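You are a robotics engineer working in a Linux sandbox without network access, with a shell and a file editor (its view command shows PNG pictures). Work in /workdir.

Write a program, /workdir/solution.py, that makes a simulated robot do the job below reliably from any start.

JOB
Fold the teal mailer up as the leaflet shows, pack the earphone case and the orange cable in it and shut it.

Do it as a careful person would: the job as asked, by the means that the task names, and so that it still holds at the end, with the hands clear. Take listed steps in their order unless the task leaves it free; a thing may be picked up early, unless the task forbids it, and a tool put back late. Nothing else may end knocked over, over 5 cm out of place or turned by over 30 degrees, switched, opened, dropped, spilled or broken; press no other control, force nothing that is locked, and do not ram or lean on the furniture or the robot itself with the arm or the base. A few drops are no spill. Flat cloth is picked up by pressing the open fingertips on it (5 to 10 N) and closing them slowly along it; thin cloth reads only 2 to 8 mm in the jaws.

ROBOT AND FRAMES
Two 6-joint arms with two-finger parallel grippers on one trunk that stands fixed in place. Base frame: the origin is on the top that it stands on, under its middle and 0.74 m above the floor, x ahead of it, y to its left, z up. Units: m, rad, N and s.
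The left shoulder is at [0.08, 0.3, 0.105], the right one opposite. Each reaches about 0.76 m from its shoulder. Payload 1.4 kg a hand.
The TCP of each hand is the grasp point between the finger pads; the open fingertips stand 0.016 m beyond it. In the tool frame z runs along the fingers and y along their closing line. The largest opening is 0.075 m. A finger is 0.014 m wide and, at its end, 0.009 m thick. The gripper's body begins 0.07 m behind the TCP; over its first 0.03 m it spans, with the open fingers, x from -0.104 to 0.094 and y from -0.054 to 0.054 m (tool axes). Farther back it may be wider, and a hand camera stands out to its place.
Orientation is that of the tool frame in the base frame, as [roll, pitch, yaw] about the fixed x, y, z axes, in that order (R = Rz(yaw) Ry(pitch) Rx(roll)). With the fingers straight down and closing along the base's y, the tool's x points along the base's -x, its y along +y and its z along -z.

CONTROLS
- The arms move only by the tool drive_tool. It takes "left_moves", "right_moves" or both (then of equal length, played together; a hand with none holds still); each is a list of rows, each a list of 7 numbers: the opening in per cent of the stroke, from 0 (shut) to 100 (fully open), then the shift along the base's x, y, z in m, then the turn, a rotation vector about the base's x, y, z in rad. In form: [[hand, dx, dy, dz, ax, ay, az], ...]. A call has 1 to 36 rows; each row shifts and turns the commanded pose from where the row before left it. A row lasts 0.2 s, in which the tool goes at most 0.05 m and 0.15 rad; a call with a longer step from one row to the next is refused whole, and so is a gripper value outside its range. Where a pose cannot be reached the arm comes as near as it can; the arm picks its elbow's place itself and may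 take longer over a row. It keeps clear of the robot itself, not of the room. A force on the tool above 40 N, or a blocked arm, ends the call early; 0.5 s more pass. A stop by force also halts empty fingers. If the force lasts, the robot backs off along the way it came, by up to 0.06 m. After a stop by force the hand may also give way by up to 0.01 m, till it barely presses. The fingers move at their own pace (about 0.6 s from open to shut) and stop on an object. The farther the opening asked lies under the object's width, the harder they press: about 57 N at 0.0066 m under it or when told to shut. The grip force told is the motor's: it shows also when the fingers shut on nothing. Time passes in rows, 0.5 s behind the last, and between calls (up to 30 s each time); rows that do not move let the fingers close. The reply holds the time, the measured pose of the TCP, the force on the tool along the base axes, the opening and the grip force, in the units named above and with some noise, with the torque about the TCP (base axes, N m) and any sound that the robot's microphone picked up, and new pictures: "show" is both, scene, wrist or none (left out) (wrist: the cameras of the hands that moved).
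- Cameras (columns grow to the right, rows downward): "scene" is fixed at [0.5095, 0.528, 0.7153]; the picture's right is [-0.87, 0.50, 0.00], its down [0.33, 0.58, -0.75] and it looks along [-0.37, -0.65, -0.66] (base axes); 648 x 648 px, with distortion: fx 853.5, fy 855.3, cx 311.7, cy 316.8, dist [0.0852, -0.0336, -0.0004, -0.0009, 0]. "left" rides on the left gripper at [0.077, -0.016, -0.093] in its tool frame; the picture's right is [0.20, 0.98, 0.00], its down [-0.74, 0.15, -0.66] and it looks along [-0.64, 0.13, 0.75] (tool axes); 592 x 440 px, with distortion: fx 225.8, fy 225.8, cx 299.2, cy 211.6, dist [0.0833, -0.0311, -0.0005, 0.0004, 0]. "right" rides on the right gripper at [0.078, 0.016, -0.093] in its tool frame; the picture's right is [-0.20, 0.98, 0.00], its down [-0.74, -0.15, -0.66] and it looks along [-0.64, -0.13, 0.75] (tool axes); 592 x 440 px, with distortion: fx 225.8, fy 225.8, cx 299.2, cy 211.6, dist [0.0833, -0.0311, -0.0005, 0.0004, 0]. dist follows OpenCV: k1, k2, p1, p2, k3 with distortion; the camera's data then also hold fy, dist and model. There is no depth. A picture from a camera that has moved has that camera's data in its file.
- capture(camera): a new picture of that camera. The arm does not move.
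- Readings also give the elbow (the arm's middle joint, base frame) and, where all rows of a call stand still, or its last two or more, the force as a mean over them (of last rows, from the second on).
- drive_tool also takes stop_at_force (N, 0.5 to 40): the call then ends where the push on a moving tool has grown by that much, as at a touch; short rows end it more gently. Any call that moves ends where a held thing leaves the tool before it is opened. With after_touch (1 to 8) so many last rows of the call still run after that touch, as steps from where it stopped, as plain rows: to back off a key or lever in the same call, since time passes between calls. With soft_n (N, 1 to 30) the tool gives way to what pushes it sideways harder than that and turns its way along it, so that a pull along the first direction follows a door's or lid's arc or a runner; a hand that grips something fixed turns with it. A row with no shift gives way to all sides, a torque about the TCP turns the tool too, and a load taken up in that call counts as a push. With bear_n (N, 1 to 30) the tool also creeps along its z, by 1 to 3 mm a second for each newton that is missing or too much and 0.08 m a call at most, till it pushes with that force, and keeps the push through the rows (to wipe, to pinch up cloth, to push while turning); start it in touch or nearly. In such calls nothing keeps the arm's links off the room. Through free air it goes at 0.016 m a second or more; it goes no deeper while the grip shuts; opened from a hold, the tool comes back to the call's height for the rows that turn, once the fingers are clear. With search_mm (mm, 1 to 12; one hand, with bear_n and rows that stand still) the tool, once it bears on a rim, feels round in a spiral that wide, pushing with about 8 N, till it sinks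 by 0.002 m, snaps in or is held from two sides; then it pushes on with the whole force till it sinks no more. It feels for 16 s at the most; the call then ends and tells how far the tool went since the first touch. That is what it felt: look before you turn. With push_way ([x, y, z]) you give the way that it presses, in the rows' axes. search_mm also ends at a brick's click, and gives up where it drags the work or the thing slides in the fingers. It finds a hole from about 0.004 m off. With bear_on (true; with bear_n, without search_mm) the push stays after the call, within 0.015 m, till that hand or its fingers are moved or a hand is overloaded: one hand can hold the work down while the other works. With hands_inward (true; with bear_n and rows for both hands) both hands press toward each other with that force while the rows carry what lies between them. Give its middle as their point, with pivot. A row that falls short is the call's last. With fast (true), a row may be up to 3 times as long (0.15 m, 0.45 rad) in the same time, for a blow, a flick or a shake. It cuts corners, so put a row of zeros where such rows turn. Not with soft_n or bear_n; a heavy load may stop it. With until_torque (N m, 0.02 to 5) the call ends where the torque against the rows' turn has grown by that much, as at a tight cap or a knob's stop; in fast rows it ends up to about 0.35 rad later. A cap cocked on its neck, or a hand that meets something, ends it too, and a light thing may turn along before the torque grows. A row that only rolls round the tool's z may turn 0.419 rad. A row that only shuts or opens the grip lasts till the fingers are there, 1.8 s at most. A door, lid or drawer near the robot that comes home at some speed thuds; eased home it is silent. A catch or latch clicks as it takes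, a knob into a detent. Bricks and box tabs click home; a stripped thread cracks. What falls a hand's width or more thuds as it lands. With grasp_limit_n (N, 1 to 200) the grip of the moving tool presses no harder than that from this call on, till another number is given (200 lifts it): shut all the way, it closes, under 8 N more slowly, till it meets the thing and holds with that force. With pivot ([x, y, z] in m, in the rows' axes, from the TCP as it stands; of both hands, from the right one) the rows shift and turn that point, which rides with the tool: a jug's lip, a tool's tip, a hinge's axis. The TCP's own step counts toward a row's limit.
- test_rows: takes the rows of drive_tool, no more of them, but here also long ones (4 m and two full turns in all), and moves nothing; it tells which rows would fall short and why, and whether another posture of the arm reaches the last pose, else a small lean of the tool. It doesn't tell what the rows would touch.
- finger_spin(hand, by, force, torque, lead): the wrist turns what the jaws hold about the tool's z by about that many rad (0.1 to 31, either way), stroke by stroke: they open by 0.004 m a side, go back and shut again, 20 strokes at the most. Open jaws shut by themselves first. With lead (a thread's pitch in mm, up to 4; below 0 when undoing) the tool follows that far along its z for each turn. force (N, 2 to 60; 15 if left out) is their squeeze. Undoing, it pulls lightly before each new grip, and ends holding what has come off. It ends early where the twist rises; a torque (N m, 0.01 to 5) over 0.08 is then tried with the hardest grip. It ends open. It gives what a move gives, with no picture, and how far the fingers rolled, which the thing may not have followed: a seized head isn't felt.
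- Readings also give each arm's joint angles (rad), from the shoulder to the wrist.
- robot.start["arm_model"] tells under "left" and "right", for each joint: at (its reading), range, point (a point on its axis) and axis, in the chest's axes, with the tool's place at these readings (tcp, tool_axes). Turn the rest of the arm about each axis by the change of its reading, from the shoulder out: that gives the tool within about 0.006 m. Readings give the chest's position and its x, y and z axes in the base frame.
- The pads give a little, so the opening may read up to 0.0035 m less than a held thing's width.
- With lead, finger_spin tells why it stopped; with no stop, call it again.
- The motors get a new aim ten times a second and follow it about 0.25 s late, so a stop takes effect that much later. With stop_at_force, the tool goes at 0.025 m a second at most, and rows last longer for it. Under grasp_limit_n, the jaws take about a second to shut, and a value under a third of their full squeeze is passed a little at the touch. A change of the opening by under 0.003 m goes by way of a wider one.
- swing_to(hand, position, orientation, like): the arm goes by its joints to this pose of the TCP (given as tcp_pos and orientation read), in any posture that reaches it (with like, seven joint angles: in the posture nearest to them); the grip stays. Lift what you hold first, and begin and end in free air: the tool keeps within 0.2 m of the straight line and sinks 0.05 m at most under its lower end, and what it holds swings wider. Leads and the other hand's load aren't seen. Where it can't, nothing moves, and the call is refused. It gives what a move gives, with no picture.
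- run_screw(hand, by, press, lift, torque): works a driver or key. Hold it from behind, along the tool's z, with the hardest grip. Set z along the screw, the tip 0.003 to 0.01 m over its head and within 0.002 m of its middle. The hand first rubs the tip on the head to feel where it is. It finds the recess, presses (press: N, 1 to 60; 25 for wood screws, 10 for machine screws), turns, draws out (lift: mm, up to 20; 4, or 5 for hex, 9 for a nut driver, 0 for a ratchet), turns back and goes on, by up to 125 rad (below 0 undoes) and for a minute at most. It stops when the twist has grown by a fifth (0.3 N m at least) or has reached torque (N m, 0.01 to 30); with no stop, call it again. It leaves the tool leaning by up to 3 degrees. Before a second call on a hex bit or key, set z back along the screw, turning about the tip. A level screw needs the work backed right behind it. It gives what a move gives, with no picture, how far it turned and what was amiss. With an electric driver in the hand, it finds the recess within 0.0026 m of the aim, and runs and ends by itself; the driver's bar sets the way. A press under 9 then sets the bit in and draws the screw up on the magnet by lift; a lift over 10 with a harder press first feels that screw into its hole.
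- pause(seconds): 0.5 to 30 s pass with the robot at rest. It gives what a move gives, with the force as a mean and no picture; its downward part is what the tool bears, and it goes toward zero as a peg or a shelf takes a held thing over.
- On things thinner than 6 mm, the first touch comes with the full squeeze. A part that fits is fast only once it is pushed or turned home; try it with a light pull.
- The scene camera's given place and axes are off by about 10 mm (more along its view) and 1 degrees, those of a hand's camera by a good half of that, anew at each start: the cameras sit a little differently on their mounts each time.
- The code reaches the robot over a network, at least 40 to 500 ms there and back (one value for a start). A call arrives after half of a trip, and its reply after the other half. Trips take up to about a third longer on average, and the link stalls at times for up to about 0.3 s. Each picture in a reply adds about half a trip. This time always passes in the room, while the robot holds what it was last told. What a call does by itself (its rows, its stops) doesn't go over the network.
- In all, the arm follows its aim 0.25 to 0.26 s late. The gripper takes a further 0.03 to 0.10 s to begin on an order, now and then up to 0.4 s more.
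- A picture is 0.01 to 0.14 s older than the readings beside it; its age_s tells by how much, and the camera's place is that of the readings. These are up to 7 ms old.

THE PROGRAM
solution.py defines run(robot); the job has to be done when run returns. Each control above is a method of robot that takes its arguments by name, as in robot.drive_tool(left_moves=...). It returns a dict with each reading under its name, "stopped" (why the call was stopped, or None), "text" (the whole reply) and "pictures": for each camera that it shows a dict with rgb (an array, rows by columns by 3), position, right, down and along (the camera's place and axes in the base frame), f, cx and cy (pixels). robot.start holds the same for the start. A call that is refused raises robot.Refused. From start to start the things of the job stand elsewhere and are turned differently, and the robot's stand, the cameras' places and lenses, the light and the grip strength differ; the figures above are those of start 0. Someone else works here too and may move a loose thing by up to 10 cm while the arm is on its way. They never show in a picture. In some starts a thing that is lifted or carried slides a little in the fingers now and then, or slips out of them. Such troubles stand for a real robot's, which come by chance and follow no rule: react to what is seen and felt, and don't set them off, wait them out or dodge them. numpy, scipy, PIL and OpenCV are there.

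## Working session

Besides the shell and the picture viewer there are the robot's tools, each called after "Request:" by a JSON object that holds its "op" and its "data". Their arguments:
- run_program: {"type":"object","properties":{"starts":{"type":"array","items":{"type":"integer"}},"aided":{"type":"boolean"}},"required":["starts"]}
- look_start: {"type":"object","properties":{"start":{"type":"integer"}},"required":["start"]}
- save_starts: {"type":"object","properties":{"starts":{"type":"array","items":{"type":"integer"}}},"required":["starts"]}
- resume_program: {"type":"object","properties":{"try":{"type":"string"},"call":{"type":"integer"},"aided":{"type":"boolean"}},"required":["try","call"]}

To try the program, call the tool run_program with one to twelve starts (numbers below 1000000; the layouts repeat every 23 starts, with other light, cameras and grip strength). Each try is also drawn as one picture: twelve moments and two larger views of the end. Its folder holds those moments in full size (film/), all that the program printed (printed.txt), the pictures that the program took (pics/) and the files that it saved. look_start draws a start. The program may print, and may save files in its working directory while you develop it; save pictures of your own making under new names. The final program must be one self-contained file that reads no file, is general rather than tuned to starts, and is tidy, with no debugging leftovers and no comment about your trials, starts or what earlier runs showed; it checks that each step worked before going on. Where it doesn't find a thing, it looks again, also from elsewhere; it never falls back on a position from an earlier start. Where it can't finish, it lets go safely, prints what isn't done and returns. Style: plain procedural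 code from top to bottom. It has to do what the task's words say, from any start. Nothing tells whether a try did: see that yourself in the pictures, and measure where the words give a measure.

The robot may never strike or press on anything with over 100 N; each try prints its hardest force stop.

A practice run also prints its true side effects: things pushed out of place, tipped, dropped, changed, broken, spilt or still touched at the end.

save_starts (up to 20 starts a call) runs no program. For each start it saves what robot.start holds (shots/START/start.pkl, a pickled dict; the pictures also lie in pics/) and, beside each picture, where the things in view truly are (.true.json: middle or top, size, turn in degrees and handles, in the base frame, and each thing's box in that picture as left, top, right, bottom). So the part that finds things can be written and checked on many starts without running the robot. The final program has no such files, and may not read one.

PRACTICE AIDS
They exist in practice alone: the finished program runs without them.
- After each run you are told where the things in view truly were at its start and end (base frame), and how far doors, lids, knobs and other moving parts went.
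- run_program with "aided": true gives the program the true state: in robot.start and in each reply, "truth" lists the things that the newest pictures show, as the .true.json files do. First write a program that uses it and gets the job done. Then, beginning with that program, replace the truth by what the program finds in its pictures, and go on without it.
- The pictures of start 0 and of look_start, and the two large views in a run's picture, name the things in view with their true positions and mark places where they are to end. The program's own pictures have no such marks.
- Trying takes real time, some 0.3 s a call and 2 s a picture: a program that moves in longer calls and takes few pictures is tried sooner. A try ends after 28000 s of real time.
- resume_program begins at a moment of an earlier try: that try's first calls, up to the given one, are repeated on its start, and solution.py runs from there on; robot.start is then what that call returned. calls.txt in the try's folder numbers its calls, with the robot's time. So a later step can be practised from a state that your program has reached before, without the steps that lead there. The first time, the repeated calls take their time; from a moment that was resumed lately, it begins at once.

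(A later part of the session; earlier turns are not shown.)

```bash
cd /workdir; wc -l src/*.py; ls runs | tail -20; cat src/d_steps.py
```

```text
  348 src/a_core.py
  274 src/b_vision.py
   98 src/c_find.py
  621 src/d_steps.py
  232 src/e_close.py
   56 src/y_run.py
 1629 total
092_start56
092_start57
092_start59
092_start60
092_start67
092_start68
093_start25
094_start17
095_start24
095_start40
095_start42
095_start51
095_start52
095_start57
095_start63
095_start64
095_start67
095_start70
095_start71
095_start84


# ---------------------------------------------------------------- poses and moves that the steps share

def both(pose, *args):
    return pose(1, *args) | pose(-1, *args)


def watch(s):
    return at(s, (20, 165, 125), lean(90, 15, -90), OPEN)


def aside(s):
    return goal(s, (260, 290 * s, 140), lean(90 * s, 5, -70 * s), OPEN)


def ready(s, width=0):
    return at(s, (0, 200, 100), lean(90, 45, -50), width)


def along_wall(s, point, tilt, pitch, gap, width=None, push=(0, 0, 0)):
    """Jaws across a side wall; the inner pad's tip goes to the point while they are gap apart."""
    return at(s, point, turn(X, -tilt) @ turn(Y, pitch) @ DOWN, gap if width is None else width, -gap / 2, push)


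def sideways(s, point, width, pad=0, roll=0, tilt=61, toward=90, push=(0, 0, 0)):
    """The hand comes from the side with its jaws along u."""
    return at(s, point, turn(Y, roll) @ lean(toward, tilt, toward - 180), width, pad, push)


def spring(stiffness, degrees, arm):
    """The force that holds a crease of this stiffness (N m per rad) at an angle, at this arm."""
    return 1000 * stiffness * np.radians(0.46 * degrees + 5) * np.clip(degrees / 20, 0, 1) / arm


def press_down(pose, force, above=25):
    """Hold the card to the table; pose(z, force) gives the hand."""
    move(pose(above), slow(pose(2), 8), slow(pose(2, force), 8))


def push_home(s, step):
    """Push ever harder, until the fingertips have come to the step's goal."""
    pose, width, push = step[s]
    for share in (0.4, 0.7, 1, 1.3, 1.6):
        move(step | {s: (pose, width, share * push)}, speed=12)
        if (pose[:3, 3] - fingertips(s)[:3, 3]) @ push < 2 * np.linalg.norm(push):
            break


def shutting(pose):
    """Steps that shut the jaws gently; pose(width) gives the hand."""
    return [lasting(pose(34), 2)] + [pose(width) for width in (27, 21, 16, 11, 7, 4, 0, 0)]


def carry(target, hands, parts=5):
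    """Slide the mailer to a new place; hands() gives the poses that hold it."""
    start, steps = S['place'], []
    for share in np.arange(1, parts + 1) / parts:
        S['place'] = start + share * (np.array(target) - start)
        steps.append(hands())
    move(*steps, speed=10)


def working_place(y=0, yaw=0, x=305):
    return np.array([min(x, S['edge'] - 18), y, yaw])


def in_mailer(point):
    return carried(np.linalg.inv(mailer_frame(S['place'])), point)


def front_grip(s, width=0, z=22, v=None, u=57.5, force=0, against=0):
    return at(s, (u, S['hold'] if v is None else v, z), lean(82, 37, -90), width, push=(-against, 0, -force))


def check_unmoved():
    last = S['place']
    look()
    require(np.abs(S['place'] - last).max() < 15, 'the mailer has been moved')


def grip_front(s):
    """Take the front wall in the jaws, and bring the mailer back if it lies far out of the way."""
    S['hold'] = 45
    move(front_grip(s, OPEN, 95, 90), front_grip(s, OPEN, 85))
    check_unmoved()
    move(slow(front_grip(s, OPEN), 20), *shutting(lambda width: front_grip(s, width)))
    look(front=86)
    u, v, z = in_mailer(fingertips(s)[:3, 3])
    require(read_width(s) > 1.2 and abs(u - 60) < 12 and z < 40, 'the front wall is not in the jaws')
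    S['hold'] = s * v
    if (np.abs(S['place'] - working_place()) > (80, 65, 25)).any():
        move(aside(-s))
        carry(working_place(), lambda: front_grip(s))
        move(watch(-s))
        look()


def release_front(s):
    move(slow(front_grip(s), 12), *[front_grip(s, width) for width in (8, 15, 22, 30)],
         front_grip(s, 30, 90), front_grip(s, 30, 100, 130, 40))


def withdraw():
    """Let go, draw the hands back along their fingers and bring them aside."""
    def back(s, far, up):
        pose = poses[s]
        return goal(s, pose[:3, 3] - far * pose[:3, 2] + up * Z, pose[:3, :3], min(OPEN, widths[s] + 25))

    def outward(s):
        u, v, z = in_mailer(fingertips(s)[:3, 3])
        return at(s, (np.clip(u, -60, 40), max(s * v, 210), max(z, 110)), lean(90, 40, -60), min(OPEN, widths[s] + 25))

    for s in (1, -1):
        take_stock(s)
    poses, widths = {s: fingertips(s) for s in (1, -1)}, {s: read_width(s) for s in (1, -1)}
    busy = [s for s in (1, -1) if np.abs(in_mailer(poses[s][:3, 3])[1]) < 240 or poses[s][2, 3] < 60]
    for s in sorted(busy, key=lambda s: 1.2 < widths[s] < 8):  # a hand that holds the card lets go last
        with suppress(Trouble):
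            move(lasting(back(s, 0, 0), 4), back(s, 40, 3), back(s, 65, 25), speed=15, grasp_limit_n=200)
    for s in busy:
        with suppress(Trouble):
            move(outward(s), speed=25)
    move(both(aside), speed=25)


# ---------------------------------------------------------------- getting ready

def calibrate(postures, views):
    """Learn the errors of the joints and cameras from views of the flat blank."""
    for posture in postures:
        move(posture)
        views = views + take(1, -1)
    known = {key: S[key] for key in ('errors', 'certainty')}
    S['angles'] = np.zeros(len(KEYS))
    search(views[:3], S['place'], (15, 15, 6), (15, 15, 6))
    if fit(views, np.zeros(len(KEYS)), (45, 35, 25, 18, 12, 8, 5, 4, 4), learn=True) < 0.8:
        S.update(known)
        raise Trouble('the views of the flat mailer do not agree')
    S['edge_views'] += views
    front, left = (table_edge(S['edge_views'], axis) for axis in (0, 1))
    require(front < 500, "the table's front edge is not in sight")
    S.update({'edge': front, 'left edge': left})
    S['views'] = views
    for s in (1, -1):
        take_stock(s)


def find_blank():
    S.update(place=np.array([250., 0, 0]), edge_views=[])
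    move(both(lambda s: at(s, (0, 290, 150), lean(90, 5, -80), OPEN)))
    views = take(1, -1, 0)
    search(views, (220, -40, 0), (120, 220, 56), (20, 20, 8))
    found = S['place']
    S['place'] = np.array([max(found[0], 250), np.clip(found[1], -130, 100), 0])
    postures = [both(lambda s: at(s, (0, 160, 110), lean(90, 10, -70), OPEN)),
                both(lambda s: at(s, (10, 150, 90), lean(90, 35, -40), OPEN)),
                both(lambda s: at(s, (-10, 110, 100), DOWN, OPEN))]
    S['place'] = found
    calibrate(postures, views)


def peer(s, width=OPEN):
    """A pose from which the hand's camera sees into the box."""
    return at(s, (4, 25, 90), lean(90, 0, -90), width)


def find(thing):
    """Where the thing lies; the hands look round for it if need be."""
    def far(x, y):
        return [both(lambda s: goal(s, (x, s * y, 140), lean(90 * s, 5, -70 * s), OPEN))]

    tour = [far(260, 290), far(260, 420), far(300, 500), far(270, 220)]
    if len(S['latched']) == 2:
        tour.append([watch(1), peer(1)])
    while (seen := spot(thing, S['views'])) is None or seen[3] < 0.4:
        require(tour, f'the {thing} is not in sight')
        move(*tour.pop(0))
        S['views'] = take(1, -1, 0)
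    return seen


def reachable(s, steps):
    """Whether the hand can take these poses without meeting its limits or the robot."""
    rows, q, last = [], S['posture'][s], S['sent'][s]
    for step in steps:
        pose = step[s][0]
        q = inverse(s, pose, q)
        tips, asked = forward(s, q)[0], command(s, q, np.zeros(3))
        if np.linalg.norm(tips[:3, 3] - pose[:3, 3]) > 2 or np.linalg.norm(turn_between(tips, pose)) > 0.05:
            return False
        rows.append([100., *map(float, (asked[:3, 3] - last[:3, 3]) / 1000), *map(float, turn_between(last, asked))])
        last = asked
    return 'every row is in reach' in S['robot'].test_rows(**{NAME[s] + '_moves': rows})['text']


def over(s, place, rotation, z, width=OPEN):
    """The hand at height z over a thing, on a way in that leans half as much as the fingers."""
    way = Z - rotation[:, 2]
    return goal(s, np.r_[place[:2], 10] + (z - 10) * way / way[2], rotation, width)


def choose_grip(s, seen, grips):
    """The first of the grips, at the least tilt, that the hand can take with room to spare. A grip
    is (the hand's turn against the thing's length, the yaw that the hand should be near)."""
    to_base = S['arm'][s]['points'][0, :2] - seen[:2]
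    nearer = seen[:2] + 14 * to_base / np.linalg.norm(to_base)
    for against, near in grips:
        yaw = (seen[2] + against - near + 90) % 180 - 90 + near
        for rotation in (lean(yaw, tilt, yaw) for tilt in (0, 12, 25, 38)):
            if reachable(s, [over(s, seen, rotation, z) for z in (70, 35, 4)] + [over(s, nearer, rotation, 2)]):
                return against, rotation
    raise Trouble('no grip is in reach')


def pick_up(thing, s, grips):
    """Take the thing with hand s; returns where it lay, the grip's turn and the hand's rotation."""
    seen = find(thing)
    for _ in range(4):
        against, rotation = choose_grip(s, seen, grips)
        move(over(s, seen, rotation, 70))
        last, S['views'] = seen, take(s)
        seen = find(thing)
        if np.hypot(*(seen - last)[:2]) < 6 and abs((seen[2] - last[2] + 90) % 180 - 90) < 8:
            break
    else:
        raise Trouble(f'the {thing} does not lie still')
    move(over(s, seen, rotation, 30), slow(over(s, seen, rotation, 4), 10))
    move(lasting(over(s, seen, rotation, 4, 0), 5), grasp_limit_n=30)
    move(over(s, seen, rotation, 70, 0), speed=20)
    check_hold(thing, s)
    return seen, against, rotation


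def holds(thing, s):
    return read_width(s) > 0.35 * SIZES[thing][1]


def check_hold(thing, s):
    require(holds(thing, s), f'the {thing} is not in the hand')


def put_down(s, place, rotation):
    move(over(s, place, rotation, 70, 0), over(s, place, rotation, 20, 0), slow(over(s, place, rotation, 3, 0), 8), speed=30)
    move(lasting(over(s, place, rotation, 3), 4), slow(over(s, place, rotation, 70), 20), grasp_limit_n=200)


def park_case():
    """Set the case down where the mailer does not pass and the left hand can take it later."""
    def parked(x, y, yaw, _):
        return y < 0 or (x > 190 and y > 275 and abs(yaw % 180 - 90) < 30)

    if parked(*find('earphone case')):
        return
    _, against, rotation = pick_up('earphone case', 1, [(0, -60), (90, 0)])
    heading = np.degrees(np.arctan2(-rotation[1, 0], -rotation[0, 0]))
    put_down(1, (232, 295), turn(Z, against - 80 - heading) @ rotation)
    S['views'] = take(1)
    require(parked(*find('earphone case')), "the earphone case lies in the mailer's way")


def drag(target):
    """Take the blank by the rims of its front ears and slide it."""
    def beside(v, z):
        return both(lambda s: at(s, (82, v, z), tilts[s]))

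    def skimming(s, v):
        """The finger barely touches the table, and dips once it is past the edge."""
        past = carried(mailer_frame(S['place']), np.array([82., s * v, 0]))[0] - S['edge']
        return at(s, (82, v, max(floors[s] - np.interp(past, (28, 45), (2.5, 7)), -12)), tilts[s])

    def clear_of_shoulder(s):
        u, v = [82, 168] - in_mailer(S['arm'][s]['points'][0])[:2] * [1, s]
        return lean(np.degrees(np.arctan2(v, u)), np.interp(np.hypot(u, v), (130, 190, 420, 500), (25, 0, 0, -18)), 0)

    for _ in range(4):
        last, tilts = S['place'], {s: clear_of_shoulder(s) for s in (1, -1)}
        move(beside(168, 70))
        look()
        if np.abs(S['place'] - last).max() < 10:
            break
    move(beside(168, 25), slow(beside(168, -12), 8))
    floors = {s: fingertips(s)[2, 3] for s in (1, -1)}
    move(beside(168, 4), both(skimming, 160), both(skimming, 132), speed=8)
    if abs(np.linalg.norm((fingertips(1) - fingertips(-1))[:3, 3]) - 298) < 14:
        carry(target + 0.04 * (target - S['place']) * X, lambda: both(skimming, 132))
    move(both(skimming, 170), beside(170, 70), speed=20)
    look()


def bring_to_edge(least_x=0):
    """Lay the blank so that its front wall sticks out over the table's edge."""
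    x = max(S['edge'] - 17, least_x)
    target = np.array([x, 32, np.interp(x, (290, 325), (10, 0))])  # near the robot, a turn gives the right hand room
    for _ in range(4):
        if (np.abs(S['place'] - target) < (6, 14, 3.5)).all():
            return
        drag(target)
    raise Trouble("the mailer does not come to the table's edge")


def calibrate_at_edge():
    bring_to_edge()
    calibrate([both(lambda s: at(s, (-40, 110, 110), DOWN, OPEN)),
               both(lambda s: along_wall(s, (0, 110, 70), 30, 22, 50)),
               both(lambda s: at(s, (-30, 200, 70), lean(90, 50, -30), OPEN)),
               both(lambda s: at(s, (0, 150, 60), lean(90, 37, -90), OPEN)),
               both(ready, OPEN)], S['views'][-3:])
    move(both(watch))


# ---------------------------------------------------------------- the front and back walls

def across_lid(point, tilt, roll, push=(0, 0, 0), toward=90):
    """The right hand, wide open, with the pad of its lower finger at the point."""
    return at(-1, point, lean(toward, tilt, toward - 90 + roll), OPEN, 37, push)


def under_lid(degrees, arm, v, tilt, roll, off, stiffness=0.5):
    point, way = on('back', -56.5 - arm, v, off, back=degrees)
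    return across_lid(point, tilt, roll, way * spring(stiffness, degrees, arm))


def beside_lid(degrees):
    """The way by which the right hand comes to the half raised lid."""
    return [across_lid((-20, 210, 100), 40, 30, toward=92),
            *[under_lid(degrees, 108, v, 66, 0.85 * degrees + 3, 12, 0) for v in (170, 92)]]


def lift_lid():
    """Tip the blank on the table's edge, slip a finger under the lid's wing and lift the lid half way."""
    def lever(z):
        return at(1, (104, 60, z), lean(150, 15, -30))

    def anchor(z, force=0):
        u = min(8, max(ledge - 22, ledge / 2 - 28))
        return at(1, (u, 60 + (8 - u) / 3, z), lean(88 - (8 - u) / 6, 54, 0), push=(0, 0, -force))

    bring_to_edge(347 if S['edge'] < 344 else 0)  # the tuck flap has to be clear of the mast's foot
    ledge = S['edge'] + 20 - S['place'][0]
    move(lever(70) | ready(-1, OPEN), lever(25) | across_lid((-90, 165, 70), 30, 0),
         across_lid((-160, 155, 35), 62, 10), across_lid((-168, 155, 12), 66, 10))
    move(lever(-0.29 * (104 - ledge)), speed=6)
    move(across_lid((-170, 105, 12), 66, 10), speed=15)
    move(slow(lever(25), 8), anchor(45))
    press_down(anchor, 23)
    move(under_lid(20, 112, 98, 66, 20, 4), under_lid(40, 110, 95, 66, 38, 1), under_lid(62, 108, 92, 66, 55, -2),
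         under_lid(85, 105, 90, 66, 68, -5), under_lid(105, 102, 88, 66, 75, -8), under_lid(85, 105, 90, 66, 68, -5, 0.3),
         under_lid(62, 108, 90, 66, 55, -2, 0), *beside_lid(52)[:0:-1], speed=15)
    move(beside_lid(52)[0], slow(anchor(4), 15), anchor(30), both(ready), both(watch))
    look(back=52)
    require(angle('back') > 35, 'the lid has not come up')


def raise_back():
    """Swing the lid far over, so that the back wall stays up."""
    def anchor(z, force=0):
        return at(1, (14, 112, z), lean(88, 54, 0), push=(0, 0, -force))

    bring_to_edge()
    way_in = beside_lid(angle('back'))
    move(ready(1) | ready(-1, OPEN), anchor(25) | way_in[0], way_in[1], slow(way_in[2], 20))
    press_down(anchor, 25)
    move(under_lid(62, 108, 84, 66, 55, -2, 0.2), under_lid(85, 105, 80, 66, 68, -5), under_lid(105, 102, 74, 66, 75, -8),
         under_lid(122, 100, 70, 64, 78, -9), under_lid(138, 98, 70, 60, 80, -10), under_lid(152, 98, 70, 56, 80, -10), speed=15)
    move(under_lid(122, 100, 72, 64, 78, -5, 0.2), under_lid(100, 102, 76, 66, 75, -2, 0), under_lid(85, 105, 80, 66, 68, 3, 0),
         *beside_lid(76)[:0:-1], speed=12)
    move(way_in[0], slow(anchor(4), 15), anchor(30), both(ready), both(watch))
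    look(back=72)
    require(angle('back') > 60, 'the back wall has not come up')


def raise_front():
    def anchor(z, force=0):
        return at(1, (-15, -15, z), lean(92, 30, -90), push=(0, 0, -force))

    def fold(degrees, toward, tilt, arm, off, stiffness=0.45):
        point, way = on('front', 56.5 + arm, 35, off, front=degrees)
        return at(-1, point, lean(toward, tilt, 0), push=way * spring(stiffness, degrees, arm))

    move(at(-1, (100, 150, 70), lean(100, 35, 0)) | at(1, (30, 100, 40), lean(92, 42, -45)),
         at(1, (10, 40, 30), lean(92, 33, -82)), at(-1, (138, 50, 20), lean(88, 62, 0)) | anchor(25))
    press_down(anchor, 19)
    move(at(-1, (136, 35, -28), lean(88, 62, 0)), at(-1, (110, 35, -28), lean(74, 64, 0)), speed=20)
    move(fold(0, 74, 64, 54, 20), fold(30, 75, 64, 52, 12), fold(60, 75, 62, 50, 8), fold(90, 72, 58, 50, 8),
         fold(115, 72, 54, 48, 8), fold(135, 75, 50, 48, 7), fold(155, 77, 48, 50, 6, 0.5), speed=12)
    push_home(-1, fold(164, 77, 48, 50, 4, 0.8))
    wait(10)
    move(fold(135, 80, 47, 48, 9, 0), fold(110, 80, 47, 48, 11, 0), fold(85, 80, 47, 48, 13, 0),
         fold(80, 80, 47, 95, 13, 0), speed=15)
    move(slow(anchor(4), 15), anchor(40), at(1, (0, 60, 85), lean(90, 34, -85)),
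         at(1, (0, 150, 95), lean(90, 45, -50)) | at(-1, (20, 200, 100), lean(95, 45, -30)), both(watch))
    look(front=90, front_ear=-20)
    require(angle('front') > 78, 'the front wall has not come up')


def set_back():
    """Bend the back wall far over by itself, so that it stays upright."""
    def anchor(z, force=0, v=122):
        return at(1, (-2, v, z), lean(90, 54, 0), push=(0, 0, -force))

    def fold(degrees, toward, tilt, off, stiffness=0.45):
        point, way = on('back', -104.5, 60, off, back=degrees)
        return at(-1, point, lean(toward, tilt, -90), push=way * spring(stiffness, degrees, 48))

    move(both(ready), anchor(70, v=150) | at(-1, (-75, 172, 70), lean(120, 37, -70)),
         anchor(25) | at(-1, (-99, 135, 42), lean(152, 52, -90)))
    press_down(anchor, 24)
    move(at(-1, (-98, 60, 42), lean(150, 62, -90)), speed=25)
    move(fold(72, 150, 62, 8, 0), fold(90, 145, 56, 8, 0.1), fold(108, 140, 48, 8, 0.2), fold(125, 135, 38, 7, 0.3),
         fold(140, 130, 30, 6), fold(155, 125, 25, 5, 0.55), fold(172, 122, 22, 5, 0.6), speed=12)
    wait(10)
    move(fold(135, 130, 32, 7, 0), fold(110, 140, 48, 9, 0), fold(85, 145, 56, 11, 0),
         at(-1, (-88, 60, 46), lean(145, 58, -90)), speed=15)
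    move(at(-1, (-98, 135, 50), lean(148, 50, -90)), at(-1, (-75, 172, 75), lean(120, 38, -70)), ready(-1), speed=25)
    move(slow(anchor(4), 15), anchor(30), both(ready), both(watch))
    look(back=95, back_ear=-35, lid=0, front=72)
    require(angle('back') > 84, 'the back wall does not stand upright')


# ---------------------------------------------------------------- the ears

def fold_back_ear(s):
    def fold(degrees, off=8, stiffness=0.08, back=86):
        point, way = on('back ear', -78, 128, off, back=back, back_ear=degrees)
        return at(s, point, lean(90, 55, -10), push=way * spring(stiffness, degrees, 38))

    move(at(s, (-30, 190, 70), lean(90, 50, -30)), at(s, (-80, 168, 40), lean(90, 55, -10)),
         at(s, (-104, 158, 26), lean(90, 55, -10)), at(s, (-106, 124, 23), lean(90, 55, -10)))
    move(fold(-35, 14), fold(-10, 12), fold(25, 11), fold(60), fold(90), fold(115), fold(138), speed=12)
    push_home(s, fold(164, 2, 0.1, 80))
    wait(8)
    move(fold(140, 8, 0), fold(115, 8, 0), fold(90, 14, 0), at(s, (-20, 160, 50), lean(90, 55, -10)), speed=20)


def fold_front_ear(s):
    def finger(point, push=(0, 0, 0)):
        return at(s, point, lean(90, 39, -90), push=push)

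    def fold(degrees, off=9, stiffness=0.07):
        point, way = on('front ear', 78.5, 130, off, front=89, front_ear=degrees)
        return finger(point, way * spring(stiffness, degrees, 40))

    move(at(s, (10, 165, 90), lean(90, 48, -50)), finger((50, 150, 90)), finger((100, 130, 85)), finger((100, 127, 22)))
    move(fold(-10, 12), fold(25), fold(60), fold(90), fold(115), fold(135), speed=12)
    push_home(s, fold(150, 7))
    wait(7)
    move(fold(135, 9, 0), fold(115, 9, 0), fold(90, 14, 0), finger((15, 130, 40)), speed=20)
    move(finger((15, 160, 100)))


def fold_ears(s):
    """Fold in the ears of one side that still stand out, while the other hand holds the front wall."""
    grip_front(-s)
    carry(working_place(yaw=-14 * s), lambda: front_grip(-s) | ready(s))
    look()
    if angle('back_ear', s) < 80:
        fold_back_ear(s)
        move(ready(s))
        look(side=s, back=80, back_ear=95)
    if angle('front_ear', s) < 80:
        fold_front_ear(s)
    release_front(-s)
    move(both(watch))
    look(side=s, back=77, back_ear=95, front_ear=95)
    require(min(angle('back_ear', s), angle('front_ear', s)) >= 80, 'an ear still stands out')


# ---------------------------------------------------------------- the side walls

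def flatten_wing(s):
    """Push the lid's wing back out of the side flap's way, while the other hand holds the front wall."""
    def fold(degrees, off, force=0):
        point, way = on('wing', -176, 118, -CARD - off, back=angle('back'), lid=angle('lid'), wing=degrees)
        return sideways(s, point, 0, push=-force * way)

    bent = angle('wing', s)
    move(sideways(s, (-5, 165, 130), 0), slow(fold(bent, 24), 25), slow(fold(0, 8, 1), 8), slow(fold(-14, 6, 2), 8))
    wait(1)
    move(slow(fold(0, 24), 15), sideways(s, (-5, 185, 125), 0), ready(s))


def make_way(s):
    """The back wall must stand nearly upright, so that its ear fits under the side wall's top,
    and yet the lid's wing must stay behind the rising flap."""
    carry(working_place(18 * s, x=320), lambda: front_grip(-s) | at(s, (0, 220, 100), lean(95, 48, -35)))
    look()
    if s < 0 or angle('wing', s) > 12:  # the lid was lifted by its right wing
        flatten_wing(s)
        look(side=s, wing=2, back=84)
    for _ in range(3):
        if 82 < angle('back') < 90 - 0.5 * angle('lid'):
            return
        grip_lid(s)
        release_lid(s)
        move(ready(s))
        look(back=87)
    raise Trouble("the back wall does not stand so that the side wall can be rolled")


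def raise_side(s):
    """Tip the mailer to get a finger under the side flap, stand its outer wall up and bend the rest inward."""
    def finger(v, z):
        return at(s, (12, v, z), lean(90, 58, 0))

    def tipped(degrees):
        rotation = turn(X, -degrees)
        return at(-s, rotation @ [57.5, S['hold'] - 94.5, 22] + 94.5 * Y, rotation @ lean(82, 37, -90))

    def lift(outer, bend, arm, off, tilt, pitch, force, width=0):
        point, way = on('inner', 0, 163.2 + arm, off, outer=outer, top=0.6 * bend, inner=0.4 * bend)
        return along_wall(s, point, tilt, pitch, width, push=way * force)

    move(finger(245, 50), lasting(slow(finger(245, 15) | tipped(10), 12), 8), slow(finger(200, 15), 12))
    move(lasting(front_grip(-s), 5), front_grip(-s, force=14), speed=8)
    for step in (lift(25, 6, 34, 16, 58, 5, 0), lift(45, 8, 32, 10, 58, 10, 1), lift(65, 10, 34, 7, 60, 14, 1)):
        move(step, speed=12)
        require(np.linalg.norm((fingertips(s) - step[s][0])[:3, 3]) < 13, 'the fingers have caught on the side flap')
    carry(latching_place(s), lambda: lift(65, 10, 34, 7, 60, 14, 1) | front_grip(-s), 8)
    look(side=s, outer=62, top=5, inner=5)
    require(angle('outer', s) > 40, 'the side flap has not come up')
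    move(front_grip(-s, force=14) | lift(68, 10, 35, 6, 60, 20, 1),
         *[lift(68 + width / 12, 10, 35 + width / 25, 6, 60, 22, 1, width) for width in np.linspace(5, OPEN, 11)],
         lift(90, 14, 42, 3, 60, 24, 1.5, OPEN), speed=12)
    move(curl(s, 35, 25, 56, 25, (0, -2, -1), gap=72), curl(s, 55, 42, 48, 26, (0, -2, -2), slack=2),
         curl(s, 72, 55, 40, 28, (0, -1, -3)), speed=12)


def gather_side(s):
    """Stand a side wall up again that has sprung half open."""
    def jaws(v, z):
        return along_wall(s, (-4, v, z), 33, 28, OPEN)

    carry(latching_place(s), lambda: front_grip(-s) | jaws(110, 120), 8)
    look()
    move(jaws(92, 86) | front_grip(-s, force=14), jaws(60, 88), jaws(33, 84), speed=12)


def latching_place(s):
    return working_place(25 * s, 12 * s, 297)


def curl(s, bend, top, tilt, pitch, push, arm=42, u=-4, gap=None, slack=0):
    """The inner pad bends the inner wall, in all by bend, while the outer pad backs the outer wall."""
    point = on('inner', u, 163.2 + arm, outer=90, top=top, inner=bend - top)[0]
    across, slant = 94.8 + slack - point[1], np.radians(tilt)
    if gap is None:
        gap = across / np.cos(slant) if tilt > 0 else across * np.cos(slant) - (65 - point[2]) * np.sin(slant)
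    return lasting(along_wall(s, point, tilt, pitch, min(gap, OPEN), push=push), 2)


def latch_side(s):
    """Roll the inner wall down over the ears and squeeze it against the outer one."""
    def clamp(u, width, force, tilt=-5):
        return along_wall(s, (u, 82 - 0.5 * (tilt + 5), 31), tilt, 20, 14, width, -force * turn(Y, 18) @ Z)

    clicks = S['clicks']
    move(curl(s, 87, 63, 33, 28, (0, -1, -3), u=-6), speed=12)
    release_front(-s)
    move(watch(-s))
    look(side=s, outer=90, top=68, inner=22)
    require(angle('top', s) + angle('inner', s) > 50, 'the side wall has not bent over')
    move(curl(s, 98, 72, 24, 27, (0, 0, -3), 42, -8), curl(s, 112, 88, 14, 25, (0, 0, -3), 40, -11),
         curl(s, 125, 95, 7, 23, (0, 0, -4), 38, -13), curl(s, 140, 100, 2, 21, (0, 0, -4), 37, -14))
    for u in (-15, -19, -23):
        move(curl(s, 152, 100, -2, 20, (0, 0, -4), 36, u), curl(s, 160, 100, -5, 20, (0, 0, -4), 35, u))
        move(*[clamp(u, width, 4) for width in (19, 14, 8, 0, 0, 0)])
        if read_width(s) < 11.5:
            move(lasting(clamp(u, 0, 10, -13), 4))
            move(lasting(clamp(u, 0, 14, -22), 4))
            if S['clicks'] == clicks:
                move(lasting(clamp(u, 0, 20, -12), 5), grasp_limit_n=15)
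            move(lasting(clamp(u, 0, 2), 4))
            break
    pose = fingertips(s)
    away = mailer_frame(S['place'])[:3, :3]
    move(lasting(goal(s, pose[:3, 3], pose[:3, :3], 38), 3),
         goal(s, pose[:3, 3] + away @ [14, 5 * s, 45], turn(away[:, 0], -10 * s) @ pose[:3, :3], 38), speed=15,
         grasp_limit_n=200)
    move(watch(s))
    look(side=s, outer=90, top=78, inner=101)


def press_side(s, clicked):
    """Press on the side wall's top till its tabs have clicked into their slots."""
    def on_top(u, z, force=0):
        return along_wall(s, (u, 87, z), 0, 17, 0, push=(0, 0, -force))

    for n, (u, force) in enumerate(((0, 16), (0, 23), (20, 23), (-12, 23))):
        if n and clicked():
            break
        move(lasting(on_top(u, 80), 4), slow(on_top(u, 68), 10), slow(on_top(u, 66, force), 8))
        low = fingertips(s)[2, 3] < 54
        move(slow(on_top(u, 70), 15), on_top(u, 80))
        require(not low, 'the side wall does not stand')
    move(along_wall(s, (15, 95, 85), 10, 12, 0), watch(s))


def roll_side(s):
    clicks = S.setdefault(('clicks before', s), S['clicks'])
    grip_front(-s)
    make_way(s)
    if angle('top', s) + angle('inner', s) < 50:
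        raise_side(s)
    else:
        gather_side(s)
    latch_side(s)
    press_side(s, lambda: S['clicks'] >= clicks + 2)
    require(S['clicks'] > clicks, "the side wall's tabs have not clicked")
    for name, degrees in (('outer', 90), ('top', 84), ('inner', 95), ('back ear', 90), ('front ear', 90)):
        S['angles'][index(name, s)] = degrees
    S['latched'].add(s)
    look()


def centre():
    grip_front(1)
    carry(working_place(), lambda: front_grip(1) | watch(-1))
    release_front(1)
    move(both(watch))
    look()
```

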